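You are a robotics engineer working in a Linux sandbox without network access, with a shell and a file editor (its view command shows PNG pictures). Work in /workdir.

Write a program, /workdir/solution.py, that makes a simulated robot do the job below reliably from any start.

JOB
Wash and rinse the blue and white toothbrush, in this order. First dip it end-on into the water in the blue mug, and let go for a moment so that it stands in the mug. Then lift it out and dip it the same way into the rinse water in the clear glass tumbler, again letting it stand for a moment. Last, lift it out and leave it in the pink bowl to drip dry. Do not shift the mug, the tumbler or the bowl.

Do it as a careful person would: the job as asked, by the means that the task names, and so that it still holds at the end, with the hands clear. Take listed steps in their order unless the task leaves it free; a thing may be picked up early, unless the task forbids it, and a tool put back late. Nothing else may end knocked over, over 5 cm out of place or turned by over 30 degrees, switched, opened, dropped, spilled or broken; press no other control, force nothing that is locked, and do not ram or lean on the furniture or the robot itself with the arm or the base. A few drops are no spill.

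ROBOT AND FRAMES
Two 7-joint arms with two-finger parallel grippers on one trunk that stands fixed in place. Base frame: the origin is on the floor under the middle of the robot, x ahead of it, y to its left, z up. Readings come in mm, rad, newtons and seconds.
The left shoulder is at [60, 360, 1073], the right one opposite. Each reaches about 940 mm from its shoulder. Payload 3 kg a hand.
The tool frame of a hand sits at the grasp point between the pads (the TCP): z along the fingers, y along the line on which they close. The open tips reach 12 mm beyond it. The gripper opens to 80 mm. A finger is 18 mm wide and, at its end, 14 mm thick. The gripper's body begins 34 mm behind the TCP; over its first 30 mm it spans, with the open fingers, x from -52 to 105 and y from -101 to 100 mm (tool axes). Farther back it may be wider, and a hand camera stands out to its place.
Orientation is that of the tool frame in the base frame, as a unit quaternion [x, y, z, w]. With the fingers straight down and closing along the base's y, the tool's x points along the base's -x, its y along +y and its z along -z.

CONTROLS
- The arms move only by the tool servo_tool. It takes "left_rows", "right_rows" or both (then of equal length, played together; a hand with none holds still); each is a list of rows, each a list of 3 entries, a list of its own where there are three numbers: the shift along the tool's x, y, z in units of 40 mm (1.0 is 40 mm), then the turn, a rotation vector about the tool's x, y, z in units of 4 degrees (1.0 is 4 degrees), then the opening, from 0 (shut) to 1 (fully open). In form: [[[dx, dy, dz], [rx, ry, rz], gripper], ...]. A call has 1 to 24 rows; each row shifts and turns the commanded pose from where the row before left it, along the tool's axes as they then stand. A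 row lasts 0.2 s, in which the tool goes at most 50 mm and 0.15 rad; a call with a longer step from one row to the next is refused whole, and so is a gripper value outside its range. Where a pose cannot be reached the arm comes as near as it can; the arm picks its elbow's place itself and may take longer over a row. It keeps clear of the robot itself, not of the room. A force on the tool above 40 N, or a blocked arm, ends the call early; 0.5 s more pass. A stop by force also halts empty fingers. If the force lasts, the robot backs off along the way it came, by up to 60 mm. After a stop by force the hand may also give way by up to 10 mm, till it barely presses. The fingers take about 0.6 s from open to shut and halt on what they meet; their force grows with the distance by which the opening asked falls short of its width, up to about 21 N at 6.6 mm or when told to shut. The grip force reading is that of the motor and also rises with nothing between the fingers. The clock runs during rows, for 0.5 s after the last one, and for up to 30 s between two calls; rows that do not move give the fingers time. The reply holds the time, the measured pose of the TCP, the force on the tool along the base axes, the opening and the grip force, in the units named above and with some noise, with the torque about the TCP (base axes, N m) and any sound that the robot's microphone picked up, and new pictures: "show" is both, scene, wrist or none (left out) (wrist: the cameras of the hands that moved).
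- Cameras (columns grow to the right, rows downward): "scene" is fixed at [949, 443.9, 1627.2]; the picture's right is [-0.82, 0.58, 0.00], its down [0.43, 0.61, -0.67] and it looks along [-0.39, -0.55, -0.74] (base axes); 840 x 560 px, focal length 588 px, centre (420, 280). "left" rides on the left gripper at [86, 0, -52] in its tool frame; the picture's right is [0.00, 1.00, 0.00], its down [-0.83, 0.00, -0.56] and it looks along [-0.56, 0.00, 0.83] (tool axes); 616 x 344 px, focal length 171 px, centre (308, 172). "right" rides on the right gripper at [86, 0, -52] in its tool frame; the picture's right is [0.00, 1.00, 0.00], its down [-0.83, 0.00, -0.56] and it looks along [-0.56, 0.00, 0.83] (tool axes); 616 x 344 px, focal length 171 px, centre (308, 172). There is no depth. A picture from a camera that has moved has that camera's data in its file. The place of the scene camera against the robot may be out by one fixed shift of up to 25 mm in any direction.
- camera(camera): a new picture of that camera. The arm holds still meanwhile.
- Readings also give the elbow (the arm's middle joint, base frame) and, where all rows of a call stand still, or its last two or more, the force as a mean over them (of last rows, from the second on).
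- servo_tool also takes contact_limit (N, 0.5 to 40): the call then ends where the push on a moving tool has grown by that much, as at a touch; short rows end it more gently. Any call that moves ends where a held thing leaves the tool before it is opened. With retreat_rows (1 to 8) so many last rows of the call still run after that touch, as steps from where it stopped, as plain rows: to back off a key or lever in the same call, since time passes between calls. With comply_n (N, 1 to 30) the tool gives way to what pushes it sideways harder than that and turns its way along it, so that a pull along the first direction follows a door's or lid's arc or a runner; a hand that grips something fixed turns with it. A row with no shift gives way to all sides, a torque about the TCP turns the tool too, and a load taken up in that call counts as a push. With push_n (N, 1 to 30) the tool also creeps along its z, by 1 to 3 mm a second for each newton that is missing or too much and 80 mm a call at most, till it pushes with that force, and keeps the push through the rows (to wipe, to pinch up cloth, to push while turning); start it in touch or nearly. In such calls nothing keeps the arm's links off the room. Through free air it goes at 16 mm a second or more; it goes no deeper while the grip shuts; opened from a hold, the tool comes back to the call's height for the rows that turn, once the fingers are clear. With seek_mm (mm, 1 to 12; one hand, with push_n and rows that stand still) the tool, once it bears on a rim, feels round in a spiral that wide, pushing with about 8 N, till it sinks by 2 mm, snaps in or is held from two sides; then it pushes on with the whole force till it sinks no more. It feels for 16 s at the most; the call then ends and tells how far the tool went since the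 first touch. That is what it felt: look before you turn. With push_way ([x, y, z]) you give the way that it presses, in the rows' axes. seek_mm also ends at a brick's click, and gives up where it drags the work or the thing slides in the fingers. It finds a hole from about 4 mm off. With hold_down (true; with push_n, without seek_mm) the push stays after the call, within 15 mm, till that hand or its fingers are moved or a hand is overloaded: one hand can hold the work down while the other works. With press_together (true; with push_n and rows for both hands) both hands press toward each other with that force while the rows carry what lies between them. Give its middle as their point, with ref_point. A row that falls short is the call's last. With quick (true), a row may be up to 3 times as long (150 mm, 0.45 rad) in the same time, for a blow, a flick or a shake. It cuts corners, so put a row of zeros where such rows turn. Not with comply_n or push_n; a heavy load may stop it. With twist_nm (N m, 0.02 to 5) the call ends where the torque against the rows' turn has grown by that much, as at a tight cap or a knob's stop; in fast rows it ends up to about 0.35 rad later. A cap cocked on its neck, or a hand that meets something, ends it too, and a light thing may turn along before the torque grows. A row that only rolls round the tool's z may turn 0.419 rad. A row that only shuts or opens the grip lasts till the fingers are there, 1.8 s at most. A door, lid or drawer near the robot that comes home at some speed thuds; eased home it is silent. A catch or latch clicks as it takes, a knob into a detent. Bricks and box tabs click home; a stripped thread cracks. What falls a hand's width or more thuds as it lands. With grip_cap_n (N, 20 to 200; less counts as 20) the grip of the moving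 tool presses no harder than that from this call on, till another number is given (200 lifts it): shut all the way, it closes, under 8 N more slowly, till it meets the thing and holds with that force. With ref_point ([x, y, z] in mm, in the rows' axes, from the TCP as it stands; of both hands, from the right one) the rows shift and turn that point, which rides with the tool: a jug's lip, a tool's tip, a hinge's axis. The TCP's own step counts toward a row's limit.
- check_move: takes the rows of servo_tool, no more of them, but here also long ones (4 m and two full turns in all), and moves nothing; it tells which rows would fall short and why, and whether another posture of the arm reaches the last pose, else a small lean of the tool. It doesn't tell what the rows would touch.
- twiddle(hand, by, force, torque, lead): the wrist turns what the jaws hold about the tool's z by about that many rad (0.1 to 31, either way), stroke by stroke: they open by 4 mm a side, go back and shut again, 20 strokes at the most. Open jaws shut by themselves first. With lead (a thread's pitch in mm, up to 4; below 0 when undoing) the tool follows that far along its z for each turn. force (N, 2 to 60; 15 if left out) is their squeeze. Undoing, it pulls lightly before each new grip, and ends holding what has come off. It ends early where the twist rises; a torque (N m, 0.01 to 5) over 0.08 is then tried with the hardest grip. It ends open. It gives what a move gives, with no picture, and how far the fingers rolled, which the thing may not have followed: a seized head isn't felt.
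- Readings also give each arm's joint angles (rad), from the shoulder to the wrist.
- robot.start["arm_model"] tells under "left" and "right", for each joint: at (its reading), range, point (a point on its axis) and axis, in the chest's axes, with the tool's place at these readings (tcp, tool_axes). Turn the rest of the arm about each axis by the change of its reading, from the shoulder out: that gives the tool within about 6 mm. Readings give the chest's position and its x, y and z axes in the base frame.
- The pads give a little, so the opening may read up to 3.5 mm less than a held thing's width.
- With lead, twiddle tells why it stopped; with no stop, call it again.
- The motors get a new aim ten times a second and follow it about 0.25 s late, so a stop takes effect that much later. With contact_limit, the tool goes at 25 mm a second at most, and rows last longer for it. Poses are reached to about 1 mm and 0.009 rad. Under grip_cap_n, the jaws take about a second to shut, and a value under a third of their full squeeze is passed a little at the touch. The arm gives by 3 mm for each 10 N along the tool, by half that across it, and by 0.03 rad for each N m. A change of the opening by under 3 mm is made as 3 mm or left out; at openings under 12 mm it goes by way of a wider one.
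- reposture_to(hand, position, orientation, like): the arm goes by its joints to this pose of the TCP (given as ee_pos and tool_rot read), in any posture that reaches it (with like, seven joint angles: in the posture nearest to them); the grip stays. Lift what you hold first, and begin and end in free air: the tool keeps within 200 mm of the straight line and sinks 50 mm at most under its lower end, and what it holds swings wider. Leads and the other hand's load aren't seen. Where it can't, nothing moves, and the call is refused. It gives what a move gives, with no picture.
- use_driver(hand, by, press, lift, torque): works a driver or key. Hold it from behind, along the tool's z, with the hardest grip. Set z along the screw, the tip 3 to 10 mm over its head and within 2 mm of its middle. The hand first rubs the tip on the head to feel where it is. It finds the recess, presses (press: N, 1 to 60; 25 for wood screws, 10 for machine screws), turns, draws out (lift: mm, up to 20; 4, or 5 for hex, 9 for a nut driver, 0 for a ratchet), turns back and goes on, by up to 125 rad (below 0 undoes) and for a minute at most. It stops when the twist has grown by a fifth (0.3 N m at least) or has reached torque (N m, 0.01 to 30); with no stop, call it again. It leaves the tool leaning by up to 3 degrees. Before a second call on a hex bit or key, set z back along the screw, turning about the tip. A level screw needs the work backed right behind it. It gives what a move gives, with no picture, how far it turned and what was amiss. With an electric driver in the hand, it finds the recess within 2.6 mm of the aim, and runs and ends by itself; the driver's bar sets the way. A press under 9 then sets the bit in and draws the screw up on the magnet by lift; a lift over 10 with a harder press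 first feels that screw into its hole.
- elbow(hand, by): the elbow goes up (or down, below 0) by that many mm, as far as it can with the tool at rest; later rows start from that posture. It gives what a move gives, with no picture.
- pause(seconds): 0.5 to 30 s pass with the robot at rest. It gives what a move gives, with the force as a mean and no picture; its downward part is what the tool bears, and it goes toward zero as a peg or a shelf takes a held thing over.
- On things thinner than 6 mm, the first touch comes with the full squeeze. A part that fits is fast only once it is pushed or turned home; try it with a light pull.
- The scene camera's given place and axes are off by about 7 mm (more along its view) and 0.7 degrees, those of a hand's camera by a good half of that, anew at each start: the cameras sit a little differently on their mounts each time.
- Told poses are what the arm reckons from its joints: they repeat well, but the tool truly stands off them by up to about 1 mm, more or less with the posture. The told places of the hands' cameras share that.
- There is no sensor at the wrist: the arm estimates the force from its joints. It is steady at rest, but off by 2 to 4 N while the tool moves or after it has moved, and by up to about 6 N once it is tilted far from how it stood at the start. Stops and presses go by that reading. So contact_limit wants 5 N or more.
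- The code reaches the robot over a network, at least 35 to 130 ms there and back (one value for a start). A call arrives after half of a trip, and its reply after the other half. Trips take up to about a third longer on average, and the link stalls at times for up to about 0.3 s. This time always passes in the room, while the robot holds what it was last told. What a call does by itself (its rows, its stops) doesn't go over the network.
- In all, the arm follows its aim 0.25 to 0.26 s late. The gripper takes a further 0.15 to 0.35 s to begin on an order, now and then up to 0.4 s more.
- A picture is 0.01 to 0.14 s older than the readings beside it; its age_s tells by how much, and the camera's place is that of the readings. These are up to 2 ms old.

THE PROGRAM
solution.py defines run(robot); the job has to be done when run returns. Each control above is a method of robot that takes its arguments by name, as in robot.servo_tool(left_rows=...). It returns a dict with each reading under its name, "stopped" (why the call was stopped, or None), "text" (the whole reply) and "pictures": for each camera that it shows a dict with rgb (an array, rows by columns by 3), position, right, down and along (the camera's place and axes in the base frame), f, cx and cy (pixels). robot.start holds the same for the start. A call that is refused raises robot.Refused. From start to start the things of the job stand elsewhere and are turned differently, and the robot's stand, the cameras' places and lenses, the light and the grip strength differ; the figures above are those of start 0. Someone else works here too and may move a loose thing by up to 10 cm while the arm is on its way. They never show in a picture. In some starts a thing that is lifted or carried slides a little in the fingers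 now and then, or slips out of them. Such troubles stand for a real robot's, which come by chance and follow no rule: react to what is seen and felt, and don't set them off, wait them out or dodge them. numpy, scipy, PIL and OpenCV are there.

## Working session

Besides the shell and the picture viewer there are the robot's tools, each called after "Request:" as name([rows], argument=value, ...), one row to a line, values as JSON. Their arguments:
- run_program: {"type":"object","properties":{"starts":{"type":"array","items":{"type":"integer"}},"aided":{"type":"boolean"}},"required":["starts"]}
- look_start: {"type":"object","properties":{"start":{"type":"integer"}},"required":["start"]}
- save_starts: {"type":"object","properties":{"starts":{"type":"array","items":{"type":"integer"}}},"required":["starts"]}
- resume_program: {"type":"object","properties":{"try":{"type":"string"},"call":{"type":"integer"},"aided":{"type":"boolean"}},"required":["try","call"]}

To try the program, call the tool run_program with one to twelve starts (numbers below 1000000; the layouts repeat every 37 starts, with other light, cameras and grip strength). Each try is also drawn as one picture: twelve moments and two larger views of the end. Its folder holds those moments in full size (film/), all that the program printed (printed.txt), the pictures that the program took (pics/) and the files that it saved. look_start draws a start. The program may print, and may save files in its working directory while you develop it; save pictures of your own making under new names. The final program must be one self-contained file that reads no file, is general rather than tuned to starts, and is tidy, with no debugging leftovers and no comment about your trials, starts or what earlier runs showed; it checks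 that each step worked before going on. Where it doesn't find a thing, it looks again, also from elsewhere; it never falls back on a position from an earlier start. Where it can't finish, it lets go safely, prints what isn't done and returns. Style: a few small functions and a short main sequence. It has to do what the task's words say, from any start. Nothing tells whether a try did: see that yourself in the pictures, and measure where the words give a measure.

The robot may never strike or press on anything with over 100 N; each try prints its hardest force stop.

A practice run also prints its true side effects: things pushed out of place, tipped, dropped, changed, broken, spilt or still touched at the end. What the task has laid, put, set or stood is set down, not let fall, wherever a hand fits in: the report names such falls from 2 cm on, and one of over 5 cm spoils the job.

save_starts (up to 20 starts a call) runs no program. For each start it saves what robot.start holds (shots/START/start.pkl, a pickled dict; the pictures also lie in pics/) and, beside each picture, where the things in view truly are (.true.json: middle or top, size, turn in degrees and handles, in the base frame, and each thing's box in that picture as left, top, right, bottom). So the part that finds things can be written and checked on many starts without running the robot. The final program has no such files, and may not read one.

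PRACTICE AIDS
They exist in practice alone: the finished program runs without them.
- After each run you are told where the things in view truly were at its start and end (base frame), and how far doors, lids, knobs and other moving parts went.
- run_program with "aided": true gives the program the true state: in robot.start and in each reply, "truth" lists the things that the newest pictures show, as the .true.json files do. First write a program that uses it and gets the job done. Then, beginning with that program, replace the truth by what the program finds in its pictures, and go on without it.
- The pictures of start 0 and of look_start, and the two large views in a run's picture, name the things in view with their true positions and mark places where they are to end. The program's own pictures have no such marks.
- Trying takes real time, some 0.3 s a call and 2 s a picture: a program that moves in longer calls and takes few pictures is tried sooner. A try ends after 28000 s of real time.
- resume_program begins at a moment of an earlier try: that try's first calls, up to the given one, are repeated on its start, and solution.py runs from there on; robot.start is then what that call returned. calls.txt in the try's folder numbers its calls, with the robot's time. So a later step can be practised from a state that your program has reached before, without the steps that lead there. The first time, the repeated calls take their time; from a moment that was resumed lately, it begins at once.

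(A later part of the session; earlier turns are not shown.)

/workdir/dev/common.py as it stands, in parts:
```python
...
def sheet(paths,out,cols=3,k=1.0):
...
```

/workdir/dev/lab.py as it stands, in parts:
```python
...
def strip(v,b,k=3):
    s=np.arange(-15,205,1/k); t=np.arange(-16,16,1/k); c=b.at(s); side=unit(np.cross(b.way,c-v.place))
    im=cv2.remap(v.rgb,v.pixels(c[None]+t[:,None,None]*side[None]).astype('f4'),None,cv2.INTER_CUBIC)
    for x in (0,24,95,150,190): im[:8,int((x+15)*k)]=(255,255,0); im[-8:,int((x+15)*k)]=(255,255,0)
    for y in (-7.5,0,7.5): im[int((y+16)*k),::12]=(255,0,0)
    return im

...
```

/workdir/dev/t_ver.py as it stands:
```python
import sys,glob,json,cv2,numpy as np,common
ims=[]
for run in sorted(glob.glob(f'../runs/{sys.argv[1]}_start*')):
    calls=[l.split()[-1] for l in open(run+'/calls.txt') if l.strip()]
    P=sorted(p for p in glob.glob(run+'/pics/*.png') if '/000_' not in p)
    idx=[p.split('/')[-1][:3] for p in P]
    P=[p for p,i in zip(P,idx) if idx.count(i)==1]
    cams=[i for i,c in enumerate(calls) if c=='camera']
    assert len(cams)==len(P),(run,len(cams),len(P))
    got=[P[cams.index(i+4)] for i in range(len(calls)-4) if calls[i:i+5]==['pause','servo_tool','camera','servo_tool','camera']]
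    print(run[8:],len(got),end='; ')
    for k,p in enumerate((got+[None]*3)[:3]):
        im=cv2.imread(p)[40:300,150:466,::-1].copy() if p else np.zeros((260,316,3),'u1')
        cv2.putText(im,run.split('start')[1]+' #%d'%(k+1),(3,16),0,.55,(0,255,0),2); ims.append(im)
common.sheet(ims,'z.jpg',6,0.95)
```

View /workdir/dev/z.jpg

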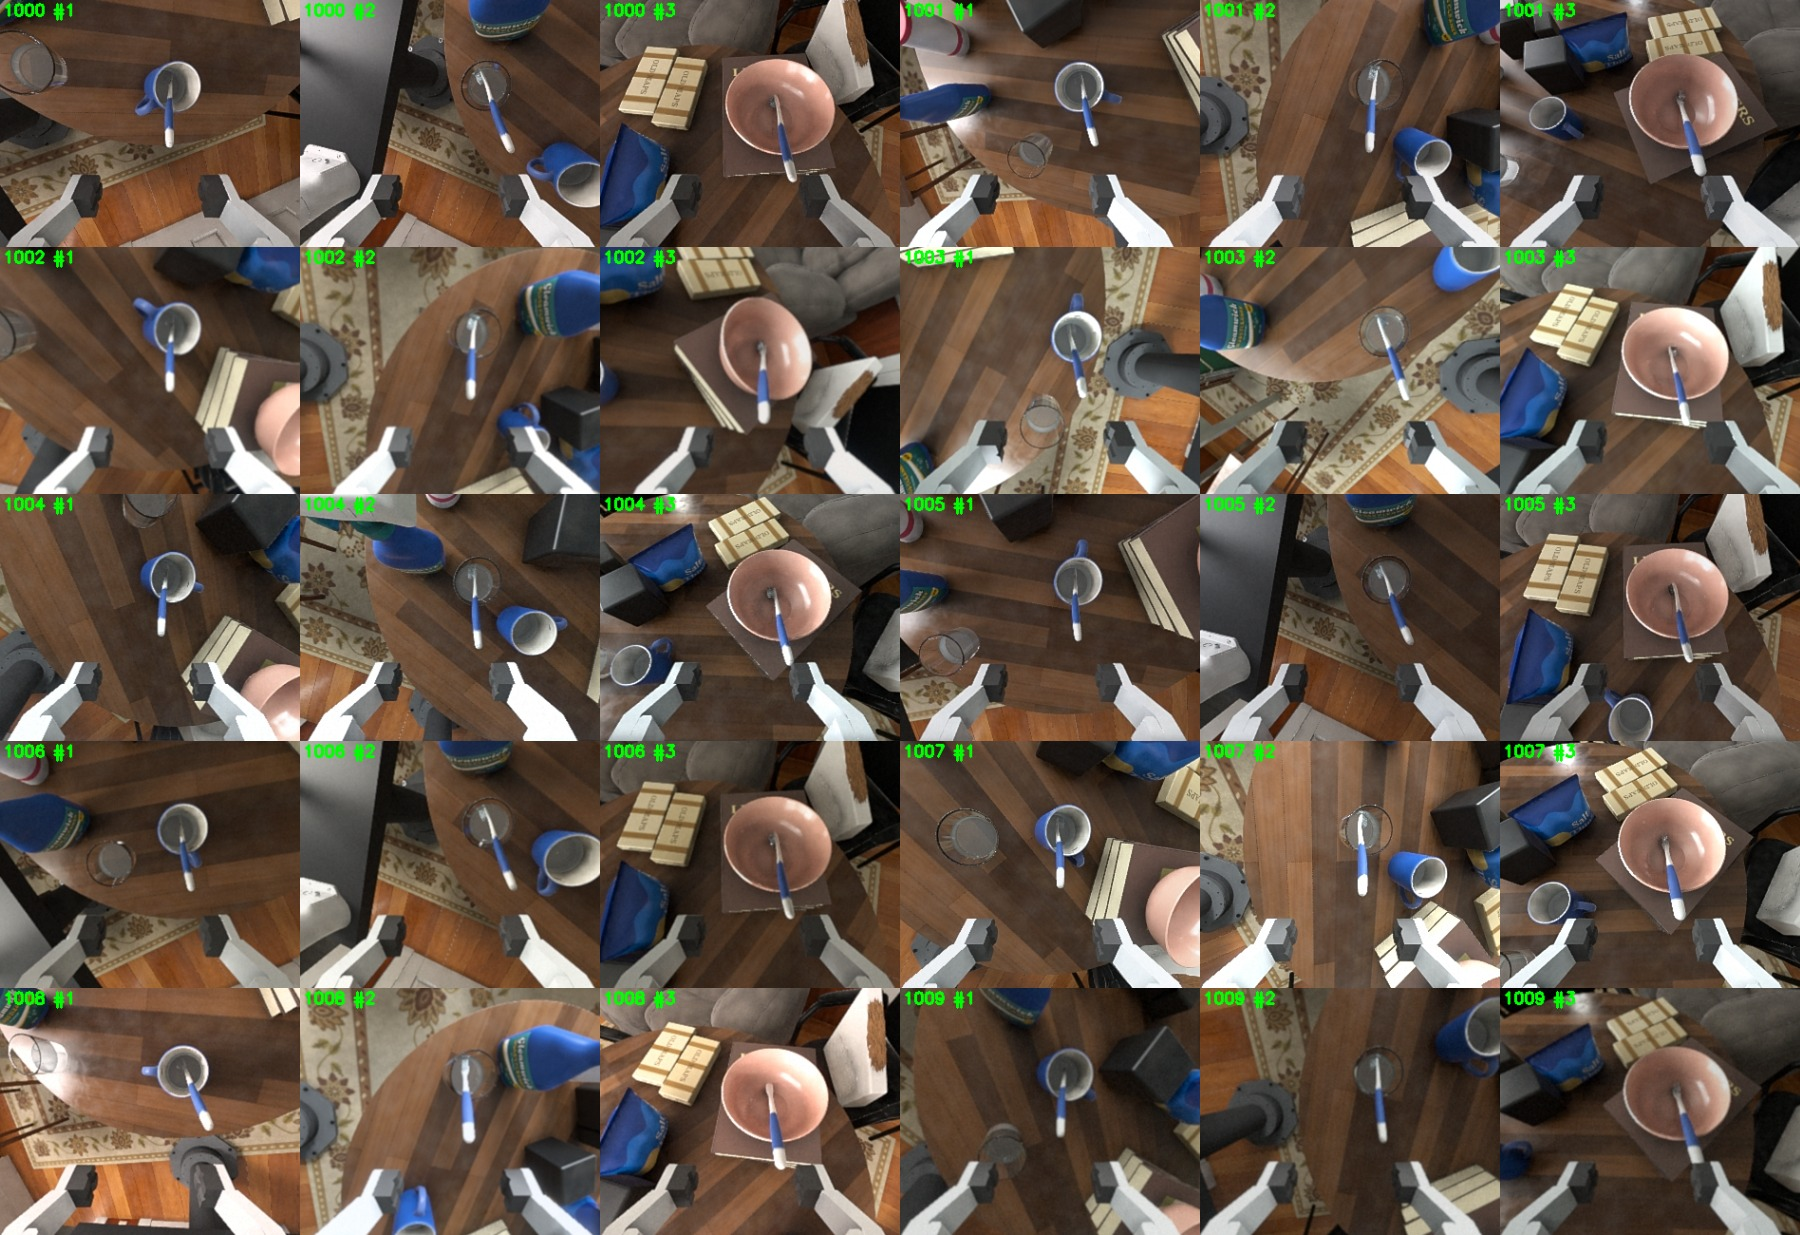

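Request:
run_program(starts=[1010,1011,1012,1013,1014,1015,1016,1017,1018,1019])

```text
start 1010: the program ran to its end; ended at 241 s after 96 calls; force stops 0; side effects: none; picture: runs/019_start1010/film.png
truly, at the start (base frame, mm): toothbrush middle [599.0, -138.0, 758.0], turned 176.0 degrees; mug middle [848.0, 20.0, 797.0], turned 52.0 degrees; tumbler middle [834.0, 180.0, 796.0], turned 74.0 degrees; pink bowl middle [835.0, -230.0, 899.0], turned 90.0 degrees; spray bottle trigger middle [857.0, 350.0, 975.0], turned to -0.0 degrees (shut 0.0, open 20.0); book middle [850.0, -262.0, 842.0], turned 114.0 degrees
truly, at the end (base frame, mm): toothbrush middle [816.0, -194.0, 919.0], turned -63.0 degrees; mug middle [849.0, 19.0, 797.0], turned 49.0 degrees; tumbler middle [834.0, 180.0, 796.0], turned 74.0 degrees; pink bowl middle [835.0, -230.0, 899.0], turned 90.0 degrees
truly, parts that move: spray bottle trigger turns from 0 (shut) to 20 (open) degrees: -0 at the start, -0 to -0 on the way, -0 at the end; dial scale pan slides from -2 (shut) to 20 (open) mm: -0 at the start, -0 to -0 on the way, -0 at the end
The brush stands in the mug.
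The brush stands in the tumbler.
The brush stands in the pink bowl.

start 1011: the program ran to its end; ended at 246 s after 98 calls; force stops 0; side effects: none; picture: runs/019_start1011/film.png
truly, at the start (base frame, mm): toothbrush middle [628.0, -32.0, 758.0], turned -60.0 degrees; mug middle [634.0, 187.0, 797.0], turned 92.0 degrees; tumbler middle [850.0, 220.0, 796.0], turned -69.0 degrees; pink bowl middle [835.0, -180.0, 899.0], turned 90.0 degrees; spray bottle trigger middle [857.0, 399.0, 975.0], turned to -0.0 degrees (shut 0.0, open 20.0)
truly, at the end (base frame, mm): toothbrush middle [797.0, -184.0, 922.0], turned 0.0 degrees; mug middle [635.0, 187.0, 797.0], turned 92.0 degrees; tumbler middle [850.0, 220.0, 796.0], turned -69.0 degrees; pink bowl middle [835.0, -180.0, 899.0], turned 90.0 degrees
truly, parts that move: spray bottle trigger turns from 0 (shut) to 20 (open) degrees: -0 at the start, -0 to -0 on the way, -0 at the end; dial scale pan slides from -2 (shut) to 20 (open) mm: -0 at the start, -0 to -0 on the way, -0 at the end
The brush stands in the mug.
The brush stands in the tumbler.
The brush stands in the pink bowl.

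start 1012: the program ran to its end; ended at 237 s after 95 calls; force stops 0; side effects: none; picture: runs/019_start1012/film.png
truly, at the start (base frame, mm): toothbrush middle [599.0, 113.0, 758.0], turned -60.0 degrees; mug middle [814.0, 134.0, 797.0], turned 26.0 degrees; tumbler middle [749.0, 274.0, 796.0], turned -13.0 degrees; pink bowl middle [835.0, -230.0, 899.0], turned 90.0 degrees; spray bottle trigger middle [857.0, 350.0, 975.0], turned to -0.0 degrees (shut 0.0, open 20.0)
truly, at the end (base frame, mm): toothbrush middle [795.0, -226.0, 922.0], turned -17.0 degrees; mug middle [814.0, 134.0, 797.0], turned 26.0 degrees; tumbler middle [749.0, 274.0, 796.0], turned -14.0 degrees; pink bowl middle [835.0, -230.0, 899.0], turned 90.0 degrees
truly, parts that move: spray bottle trigger turns from 0 (shut) to 20 (open) degrees: -0 at the start, -0 to -0 on the way, -0 at the end; dial scale pan slides from -2 (shut) to 20 (open) mm: -0 at the start, -0 to -0 on the way, -0 at the end
The brush stands in the mug.
The brush stands in the tumbler.
The brush stands in the pink bowl.

start 1013: the program ran to its end; ended at 273 s after 110 calls; force stops 0; side effects: none; picture: runs/019_start1013/film.png
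truly, at the start (base frame, mm): toothbrush middle [667.0, -39.0, 758.0], turned -161.0 degrees; mug middle [873.0, 89.0, 797.0], turned -89.0 degrees; tumbler middle [691.0, 237.0, 796.0], turned -104.0 degrees; pink bowl middle [835.0, -230.0, 899.0], turned 90.0 degrees; spray bottle trigger middle [857.0, 350.0, 975.0], turned to -0.0 degrees (shut 0.0, open 20.0); book middle [850.0, -262.0, 842.0], turned 114.0 degrees
truly, at the end (base frame, mm): toothbrush middle [795.0, -227.0, 923.0], turned -15.0 degrees; mug middle [873.0, 89.0, 797.0], turned -90.0 degrees; tumbler middle [691.0, 237.0, 796.0], turned -104.0 degrees; pink bowl middle [835.0, -230.0, 899.0], turned 90.0 degrees
truly, parts that move: spray bottle trigger turns from 0 (shut) to 20 (open) degrees: -0 at the start, -0 to -0 on the way, -0 at the end
On the way to the mug: the brush has slipped out of the fingers.
The brush stands in the mug.
The brush stands in the tumbler.
The brush stands in the pink bowl.

start 1014: the program ran to its end; ended at 260 s after 99 calls; force stops 0; side effects: none; picture: runs/019_start1014/film.png
truly, at the start (base frame, mm): toothbrush middle [588.0, 26.0, 758.0], turned -96.0 degrees; mug middle [680.0, 189.0, 797.0], turned -73.0 degrees; tumbler middle [775.0, 57.0, 796.0], turned -97.0 degrees; pink bowl middle [835.0, -230.0, 899.0], turned 90.0 degrees; spray bottle trigger middle [857.0, 350.0, 975.0], turned to -0.0 degrees (shut 0.0, open 20.0)
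truly, at the end (base frame, mm): toothbrush middle [819.0, -193.0, 921.0], turned -62.0 degrees; mug middle [680.0, 189.0, 797.0], turned -73.0 degrees; tumbler middle [775.0, 57.0, 796.0], turned -97.0 degrees; pink bowl middle [835.0, -230.0, 899.0], turned 90.0 degrees
truly, parts that move: spray bottle trigger turns from 0 (shut) to 20 (open) degrees: -0 at the start, -0 to -0 on the way, -0 at the end; dial scale pan slides from -2 (shut) to 20 (open) mm: -0 at the start, -0 to -0 on the way, -0 at the end
The brush stands in the mug.
The brush stands in the tumbler.
The brush stands in the pink bowl.

start 1015: the program ran to its end; ended at 232 s after 95 calls; force stops 0; side effects: none; picture: runs/019_start1015/film.png
truly, at the start (base frame, mm): toothbrush middle [589.0, -119.0, 758.0], turned -62.0 degrees; mug middle [819.0, 94.0, 797.0], turned 79.0 degrees; tumbler middle [620.0, 121.0, 796.0], turned -43.0 degrees; pink bowl middle [835.0, -230.0, 899.0], turned 90.0 degrees; spray bottle trigger middle [857.0, 350.0, 975.0], turned to -0.0 degrees (shut 0.0, open 20.0)
truly, at the end (base frame, mm): toothbrush middle [796.0, -225.0, 922.0], turned -16.0 degrees; mug middle [821.0, 93.0, 797.0], turned 77.0 degrees; tumbler middle [620.0, 121.0, 796.0], turned -43.0 degrees; pink bowl middle [835.0, -230.0, 899.0], turned 90.0 degrees
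truly, parts that move: spray bottle trigger turns from 0 (shut) to 20 (open) degrees: -0 at the start, -0 to -0 on the way, -0 at the end
The brush stands in the mug.
The brush stands in the tumbler.
The brush stands in the pink bowl.

start 1016: the program ran to its end; ended at 249 s after 98 calls; force stops 0; side effects: none; picture: runs/019_start1016/film.png
truly, at the start (base frame, mm): toothbrush middle [659.0, 4.0, 758.0], turned 163.0 degrees; mug middle [839.0, 18.0, 797.0], turned 149.0 degrees; tumbler middle [745.0, 263.0, 796.0], turned -173.0 degrees; pink bowl middle [835.0, -230.0, 899.0], turned 90.0 degrees; spray bottle trigger middle [857.0, 350.0, 975.0], turned to -0.0 degrees (shut 0.0, open 20.0)
truly, at the end (base frame, mm): toothbrush middle [794.0, -223.0, 919.0], turned -21.0 degrees; mug middle [839.0, 18.0, 797.0], turned 149.0 degrees; tumbler middle [745.0, 263.0, 796.0], turned -173.0 degrees; pink bowl middle [835.0, -230.0, 899.0], turned 90.0 degrees
truly, parts that move: spray bottle trigger turns from 0 (shut) to 20 (open) degrees: -0 at the start, -0 to -0 on the way, -0 at the end; dial scale pan slides from -2 (shut) to 20 (open) mm: -0 at the start, -0 to -0 on the way, -0 at the end
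The brush stands in the mug.
The brush stands in the tumbler.
The brush stands in the pink bowl.

start 1017: the program ran to its end; ended at 248 s after 96 calls; force stops 0; side effects: none; picture: runs/019_start1017/film.png
truly, at the start (base frame, mm): toothbrush middle [654.0, 98.0, 758.0], turned -91.0 degrees; mug middle [640.0, -119.0, 797.0], turned -93.0 degrees; tumbler middle [769.0, 128.0, 796.0], turned 102.0 degrees; pink bowl middle [835.0, -230.0, 899.0], turned 90.0 degrees; spray bottle trigger middle [857.0, 350.0, 975.0], turned to -0.0 degrees (shut 0.0, open 20.0); book middle [850.0, -262.0, 842.0], turned 114.0 degrees
truly, at the end (base frame, mm): toothbrush middle [819.0, -192.0, 919.0], turned -63.0 degrees; mug middle [640.0, -119.0, 797.0], turned -93.0 degrees; tumbler middle [769.0, 128.0, 796.0], turned 102.0 degrees; pink bowl middle [835.0, -230.0, 899.0], turned 90.0 degrees
truly, parts that move: spray bottle trigger turns from 0 (shut) to 20 (open) degrees: -0 at the start, -0 to -0 on the way, -0 at the end
The brush stands in the mug.
The brush stands in the tumbler.
The brush stands in the pink bowl.

start 1018: the program ran to its end; ended at 261 s after 99 calls; force stops 0; side effects: none; picture: runs/019_start1018/film.png
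truly, at the start (base frame, mm): toothbrush middle [615.0, -124.0, 758.0], turned -126.0 degrees; mug middle [841.0, 60.0, 797.0], turned 125.0 degrees; tumbler middle [670.0, 280.0, 796.0], turned -16.0 degrees; pink bowl middle [835.0, -180.0, 899.0], turned 90.0 degrees; spray bottle trigger middle [857.0, 400.0, 975.0], turned to -0.0 degrees (shut 0.0, open 20.0)
truly, at the end (base frame, mm): toothbrush middle [797.0, -181.0, 922.0], turned -1.0 degrees; mug middle [841.0, 60.0, 797.0], turned 125.0 degrees; tumbler middle [670.0, 280.0, 796.0], turned -16.0 degrees; pink bowl middle [835.0, -180.0, 899.0], turned 90.0 degrees
truly, parts that move: spray bottle trigger turns from 0 (shut) to 20 (open) degrees: -0 at the start, -0 to -0 on the way, -0 at the end; dial scale pan slides from -2 (shut) to 20 (open) mm: -0 at the start, -0 to -0 on the way, -0 at the end
The brush stands in the mug.
The brush stands in the tumbler.
The brush stands in the pink bowl.

start 1019: the program ran to its end; ended at 253 s after 97 calls; force stops 0; side effects: none; picture: runs/019_start1019/film.png
truly, at the start (base frame, mm): toothbrush middle [611.0, -45.0, 758.0], turned 85.0 degrees; mug middle [756.0, 69.0, 797.0], turned -95.0 degrees; tumbler middle [746.0, 271.0, 796.0], turned -98.0 degrees; pink bowl middle [835.0, -180.0, 899.0], turned 90.0 degrees; spray bottle trigger middle [857.0, 400.0, 975.0], turned to -0.0 degrees (shut 0.0, open 20.0); spray bottle middle [870.0, 365.0, 885.0], turned -70.0 degrees
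truly, at the end (base frame, mm): toothbrush middle [797.0, -173.0, 922.0], turned -4.0 degrees; mug middle [756.0, 69.0, 797.0], turned -95.0 degrees; tumbler middle [746.0, 272.0, 796.0], turned -97.0 degrees; pink bowl middle [835.0, -180.0, 899.0], turned 90.0 degrees
truly, parts that move: spray bottle trigger turns from 0 (shut) to 20 (open) degrees: -0 at the start, -0 to -0 on the way, -0 at the end; dial scale pan slides from -2 (shut) to 20 (open) mm: -0 at the start, -0 to -0 on the way, -0 at the end
The brush stands in the mug.
The brush stands in the tumbler.
The brush stands in the pink bowl.
```

View /workdir/dev/z.jpg

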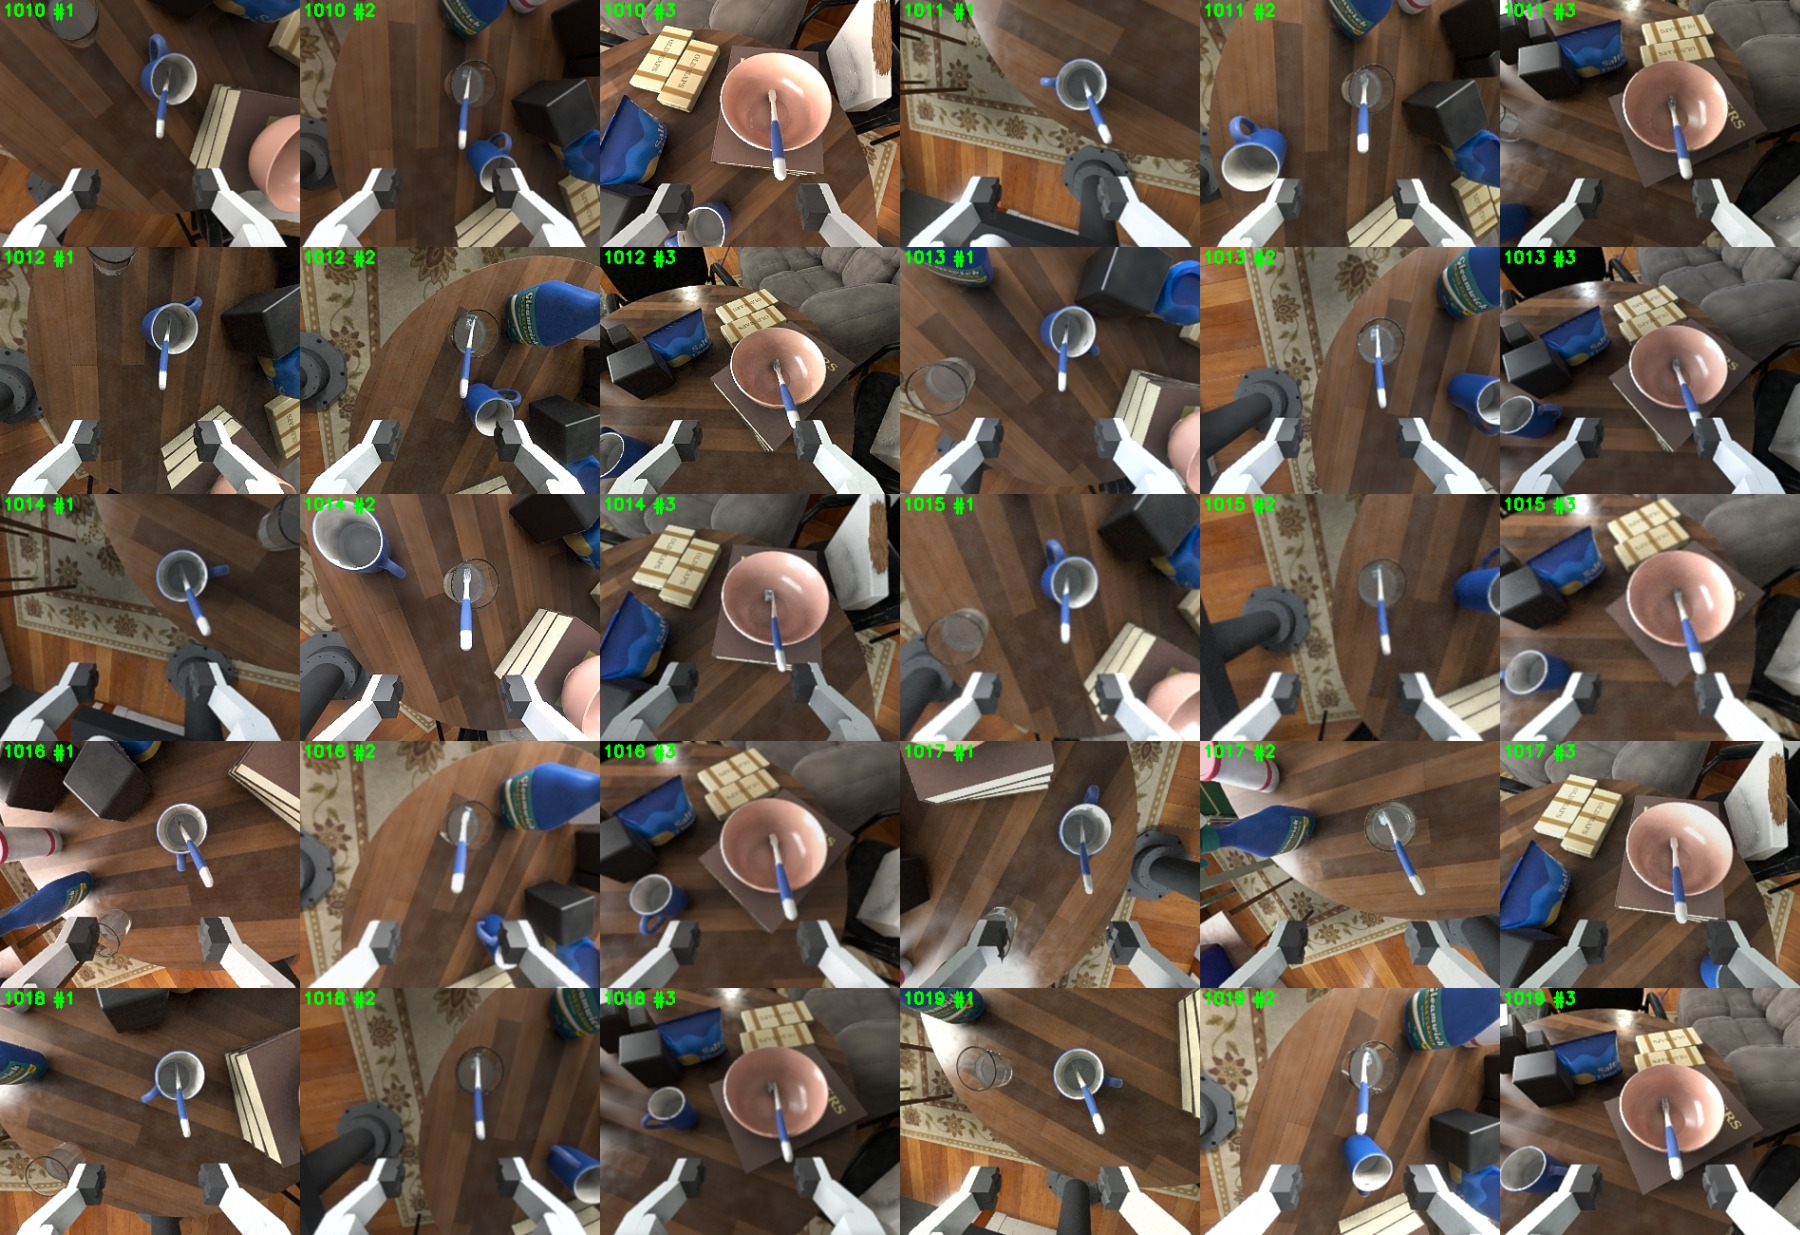

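Request:
run_program(starts=[1020,1021,1022,1023,1024,1025,1026,1027,1028])

```text
start 1020: the program ran to its end; ended at 230 s after 95 calls; force stops 0; side effects: none; picture: runs/020_start1020/film.png
truly, at the start (base frame, mm): toothbrush middle [709.0, 117.0, 758.0], turned 90.0 degrees; mug middle [835.0, -19.0, 797.0], turned 34.0 degrees; tumbler middle [800.0, 110.0, 796.0], turned 90.0 degrees; pink bowl middle [835.0, -280.0, 899.0], turned 90.0 degrees; spray bottle trigger middle [857.0, 299.0, 975.0], turned to -0.0 degrees (shut 0.0, open 20.0); book middle [850.0, -312.0, 842.0], turned 114.0 degrees
truly, at the end (base frame, mm): toothbrush middle [818.0, -243.0, 918.0], turned -65.0 degrees; mug middle [835.0, -19.0, 797.0], turned 34.0 degrees; tumbler middle [800.0, 110.0, 796.0], turned 90.0 degrees; pink bowl middle [835.0, -280.0, 899.0], turned 90.0 degrees
truly, parts that move: spray bottle trigger turns from 0 (shut) to 20 (open) degrees: -0 at the start, -0 to -0 on the way, -0 at the end; dial scale pan slides from -2 (shut) to 20 (open) mm: -0 at the start, -0 to -0 on the way, -0 at the end
The brush stands in the mug.
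The brush stands in the tumbler.
The brush stands in the pink bowl.

start 1021: the program ran to its end; ended at 274 s after 112 calls; force stops 0; side effects: none; picture: runs/020_start1021/film.png
truly, at the start (base frame, mm): toothbrush middle [618.0, -148.0, 758.0], turned 83.0 degrees; mug middle [765.0, 13.0, 797.0], turned -89.0 degrees; tumbler middle [705.0, 151.0, 796.0], turned 146.0 degrees; pink bowl middle [835.0, -280.0, 899.0], turned 90.0 degrees; spray bottle trigger middle [857.0, 299.0, 975.0], turned to -0.0 degrees (shut 0.0, open 20.0)
truly, at the end (base frame, mm): toothbrush middle [812.0, -247.0, 921.0], turned -61.0 degrees; mug middle [765.0, 13.0, 797.0], turned -89.0 degrees; tumbler middle [705.0, 151.0, 796.0], turned 146.0 degrees; pink bowl middle [835.0, -280.0, 899.0], turned 90.0 degrees
truly, parts that move: spray bottle trigger turns from 0 (shut) to 20 (open) degrees: -0 at the start, -0 to -0 on the way, -0 at the end
The brush stands in the mug.
The brush stands in the tumbler.
On the way to the pink bowl: the brush has slipped out of the fingers.
The brush stands in the pink bowl.

start 1022: the program ran to its end; ended at 260 s after 111 calls; force stops 0; side effects: none; picture: runs/020_start1022/film.png
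truly, at the start (base frame, mm): toothbrush middle [621.0, 17.0, 758.0], turned 110.0 degrees; mug middle [796.0, 129.0, 797.0], turned -151.0 degrees; tumbler middle [702.0, 256.0, 796.0], turned -17.0 degrees; pink bowl middle [835.0, -230.0, 899.0], turned 90.0 degrees; spray bottle trigger middle [857.0, 349.0, 975.0], turned to -0.0 degrees (shut 0.0, open 20.0); spray bottle middle [870.0, 315.0, 885.0], turned -70.0 degrees
truly, at the end (base frame, mm): toothbrush middle [795.0, -222.0, 921.0], turned -20.0 degrees; mug middle [796.0, 129.0, 797.0], turned -151.0 degrees; tumbler middle [702.0, 256.0, 796.0], turned -17.0 degrees; pink bowl middle [835.0, -230.0, 899.0], turned 90.0 degrees
truly, parts that move: spray bottle trigger turns from 0 (shut) to 20 (open) degrees: -0 at the start, -0 to -0 on the way, -0 at the end; dial scale pan slides from -2 (shut) to 20 (open) mm: -0 at the start, -0 to -0 on the way, -0 at the end
On the way to the mug: the brush has slipped out of the fingers.
The brush stands in the mug.
The brush stands in the tumbler.
The brush stands in the pink bowl.

start 1023: the program ran to its end; ended at 240 s after 95 calls; force stops 0; side effects: none; picture: runs/020_start1023/film.png
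truly, at the start (base frame, mm): toothbrush middle [774.0, -113.0, 758.0], turned -112.0 degrees; mug middle [673.0, 145.0, 797.0], turned 101.0 degrees; tumbler middle [375.0, 53.0, 796.0], turned -161.0 degrees; pink bowl middle [930.0, 135.0, 899.0], turned 180.0 degrees; spray bottle trigger middle [351.0, 157.0, 975.0], turned to -0.0 degrees (shut 0.0, open 20.0); dial scale pan middle [464.0, 445.0, 888.0], slid to -0.0 (shut -2.0, open 20.0); lid middle [385.0, 315.0, 891.0], turned -160.0 degrees; black tea tin middle [625.0, 295.0, 807.0], turned -165.0 degrees; blue cracker bag middle [745.0, 350.0, 822.0], turned -158.0 degrees
truly, at the end (base frame, mm): toothbrush middle [893.0, 123.0, 921.0], turned 19.0 degrees; mug middle [674.0, 145.0, 797.0], turned 101.0 degrees; tumbler middle [375.0, 53.0, 796.0], turned -161.0 degrees; pink bowl middle [930.0, 135.0, 899.0], turned 180.0 degrees; lid middle [385.0, 315.0, 891.0], turned -160.0 degrees; spray bottle trigger middle [351.0, 157.0, 975.0], turned to -0.0 degrees (shut 0.0, open 20.0); dial scale pan middle [464.0, 445.0, 888.0], slid to -0.0 (shut -2.0, open 20.0)
truly, parts that move: spray bottle trigger turns from 0 (shut) to 20 (open) degrees: -0 at the start, -0 to -0 on the way, -0 at the end; dial scale pan slides from -2 (shut) to 20 (open) mm: -0 at the start, -0 to -0 on the way, -0 at the end
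The brush stands in the mug.
The brush stands in the tumbler.
The brush stands in the pink bowl.

start 1024: the program ran to its end; ended at 239 s after 96 calls; force stops 0; side effects: none; picture: runs/020_start1024/film.png
truly, at the start (base frame, mm): toothbrush middle [610.0, -137.0, 758.0], turned 77.0 degrees; mug middle [845.0, 122.0, 797.0], turned -81.0 degrees; tumbler middle [686.0, 166.0, 796.0], turned -77.0 degrees; pink bowl middle [835.0, -230.0, 899.0], turned 90.0 degrees; spray bottle trigger middle [857.0, 349.0, 975.0], turned to -0.0 degrees (shut 0.0, open 20.0)
truly, at the end (base frame, mm): toothbrush middle [800.0, -215.0, 922.0], turned -21.0 degrees; mug middle [845.0, 122.0, 797.0], turned -81.0 degrees; tumbler middle [686.0, 166.0, 796.0], turned -76.0 degrees; pink bowl middle [835.0, -230.0, 899.0], turned 90.0 degrees
truly, parts that move: spray bottle trigger turns from 0 (shut) to 20 (open) degrees: -0 at the start, -0 to -0 on the way, -0 at the end; dial scale pan slides from -2 (shut) to 20 (open) mm: -0 at the start, -0 to -0 on the way, -0 at the end
The brush stands in the mug.
The brush stands in the tumbler.
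The brush stands in the pink bowl.

start 1025: the program ran to its end; ended at 274 s after 113 calls; force stops 0; side effects: none; picture: runs/020_start1025/film.png
truly, at the start (base frame, mm): toothbrush middle [582.0, 73.0, 758.0], turned 90.0 degrees; mug middle [639.0, -182.0, 797.0], turned -79.0 degrees; tumbler middle [677.0, 116.0, 796.0], turned 59.0 degrees; pink bowl middle [835.0, -280.0, 899.0], turned 90.0 degrees; spray bottle trigger middle [857.0, 300.0, 975.0], turned to -0.0 degrees (shut 0.0, open 20.0); spray bottle middle [870.0, 265.0, 885.0], turned -70.0 degrees; book middle [850.0, -312.0, 842.0], turned 114.0 degrees; book middle [850.0, -316.0, 805.0], turned 111.0 degrees; lid middle [1015.0, 265.0, 891.0], turned 110.0 degrees
truly, at the end (base frame, mm): toothbrush middle [808.0, -253.0, 922.0], turned -43.0 degrees; mug middle [639.0, -182.0, 797.0], turned -79.0 degrees; tumbler middle [677.0, 116.0, 796.0], turned 59.0 degrees; pink bowl middle [835.0, -280.0, 899.0], turned 90.0 degrees
truly, parts that move: spray bottle trigger turns from 0 (shut) to 20 (open) degrees: -0 at the start, -0 to -0 on the way, -0 at the end
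The brush stands in the mug.
The brush stands in the tumbler.
The brush stands in the pink bowl.

start 1026: the program ran to its end; ended at 282 s after 96 calls; force stops 0; side effects: none; picture: runs/020_start1026/film.png
truly, at the start (base frame, mm): toothbrush middle [618.0, 2.0, 758.0], turned -106.0 degrees; mug middle [726.0, 17.0, 797.0], turned -175.0 degrees; tumbler middle [864.0, 183.0, 796.0], turned 48.0 degrees; pink bowl middle [835.0, -180.0, 899.0], turned 90.0 degrees; spray bottle trigger middle [857.0, 400.0, 975.0], turned to -0.0 degrees (shut 0.0, open 20.0)
truly, at the end (base frame, mm): toothbrush middle [660.0, -45.0, 758.0], turned -111.0 degrees; mug middle [726.0, 17.0, 797.0], turned -175.0 degrees; tumbler middle [864.0, 183.0, 796.0], turned 48.0 degrees; pink bowl middle [835.0, -180.0, 899.0], turned 90.0 degrees
truly, parts that move: spray bottle trigger turns from 0 (shut) to 20 (open) degrees: -0 at the start, -0 to -0 on the way, -0 at the end
On the way to the mug: the brush has moved.
On the way to the mug: the brush has moved.
On the way to the mug: the brush is not to be seen.
On the way to the mug: the brush has moved.
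On the way to the mug: the brush is not to be seen.
On the way to the mug: the brush has moved.
On the way to the mug: the brush is not to be seen.
Not done: putting the brush in the mug.
Not done: putting the brush in the tumbler.
Not done: putting the brush in the pink bowl.

start 1027: the program ran to its end; ended at 234 s after 96 calls; force stops 0; side effects: none; picture: runs/020_start1027/film.png
truly, at the start (base frame, mm): toothbrush middle [671.0, 271.0, 758.0], turned 47.0 degrees; mug middle [833.0, 55.0, 797.0], turned 107.0 degrees; tumbler middle [696.0, 83.0, 796.0], turned -63.0 degrees; pink bowl middle [835.0, -180.0, 899.0], turned 90.0 degrees; spray bottle trigger middle [857.0, 400.0, 975.0], turned to -0.0 degrees (shut 0.0, open 20.0); book middle [850.0, -212.0, 842.0], turned 114.0 degrees; spray bottle middle [870.0, 365.0, 885.0], turned -70.0 degrees; book middle [850.0, -216.0, 805.0], turned 111.0 degrees
truly, at the end (base frame, mm): toothbrush middle [801.0, -157.0, 921.0], turned -39.0 degrees; mug middle [833.0, 55.0, 797.0], turned 107.0 degrees; tumbler middle [697.0, 83.0, 796.0], turned -63.0 degrees; pink bowl middle [835.0, -180.0, 899.0], turned 90.0 degrees
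truly, parts that move: spray bottle trigger turns from 0 (shut) to 20 (open) degrees: -0 at the start, -0 to -0 on the way, -0 at the end; dial scale pan slides from -2 (shut) to 20 (open) mm: -0 at the start, -0 to -0 on the way, -0 at the end
The brush stands in the mug.
The brush stands in the tumbler.
The brush stands in the pink bowl.

start 1028: the program ran to its end; ended at 245 s after 96 calls; force stops 0; side effects: none; picture: runs/020_start1028/film.png
truly, at the start (base frame, mm): toothbrush middle [678.0, -1.0, 758.0], turned 122.0 degrees; mug middle [849.0, 25.0, 797.0], turned -30.0 degrees; tumbler middle [637.0, 192.0, 796.0], turned -105.0 degrees; pink bowl middle [835.0, -230.0, 899.0], turned 90.0 degrees
truly, at the end (base frame, mm): toothbrush middle [801.0, -214.0, 922.0], turned -20.0 degrees; mug middle [849.0, 25.0, 797.0], turned -30.0 degrees; tumbler middle [637.0, 192.0, 796.0], turned -105.0 degrees; pink bowl middle [835.0, -230.0, 899.0], turned 90.0 degrees
truly, parts that move: spray bottle trigger turns from 0 (shut) to 20 (open) degrees: -0 at the start, -0 to -0 on the way, -0 at the end
The brush stands in the mug.
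The brush stands in the tumbler.
The brush stands in the pink bowl.
```

```bash
cd /workdir/dev; python t_ver.py 020
```

```text
020_start1020 3; 020_start1021 3; 020_start1022 3; 020_start1023 3; 020_start1024 3; 020_start1025 3; 020_start1026 0; 020_start1027 3; 020_start1028 3; 
```

```bash
cd /workdir/dev; cp z.jpg ver020.jpg; python - <<'E'
import glob,common
run='../runs/020_start1026'
print(' '.join(l.split()[0]+l.split()[-1][0] for l in open(run+'/calls.txt') if l.strip()))
P=sorted(p for p in glob.glob(run+'/pics/*.png') if '/000_' not in p); idx=[p.split('/')[-1][:3] for p in P]
P=[p for p,i in zip(P,idx) if idx.count(i)==1]; print(len(P))
common.sheet(P[:15],'z.jpg',3)
E
```

```text
1s 2s 3s 4s 5s 6s 7s 8s 9s 10s 11s 12s 13s 14s 15c 16s 17c 18s 19c 20s 21s 22p 23c 24c 25s 26c 27s 28c 29s 30c 31s 32s 33s 34c 35s 36c 37s 38c 39s 40c 41s 42s 43p 44c 45c 46s 47s 48s 49s 50s 51s 52s 53s 54s 55s 56s 57s 58s 59s 60s 61c 62s 63c 64s 65c 66s 67s 68p 69c 70c 71s 72s 73s 74s 75s 76s 77s 78s 79s 80s 81s 82s 83s 84s 85s 86c 87s 88c 89s 90c 91s 92s 93p 94c 95c 96s
24
```

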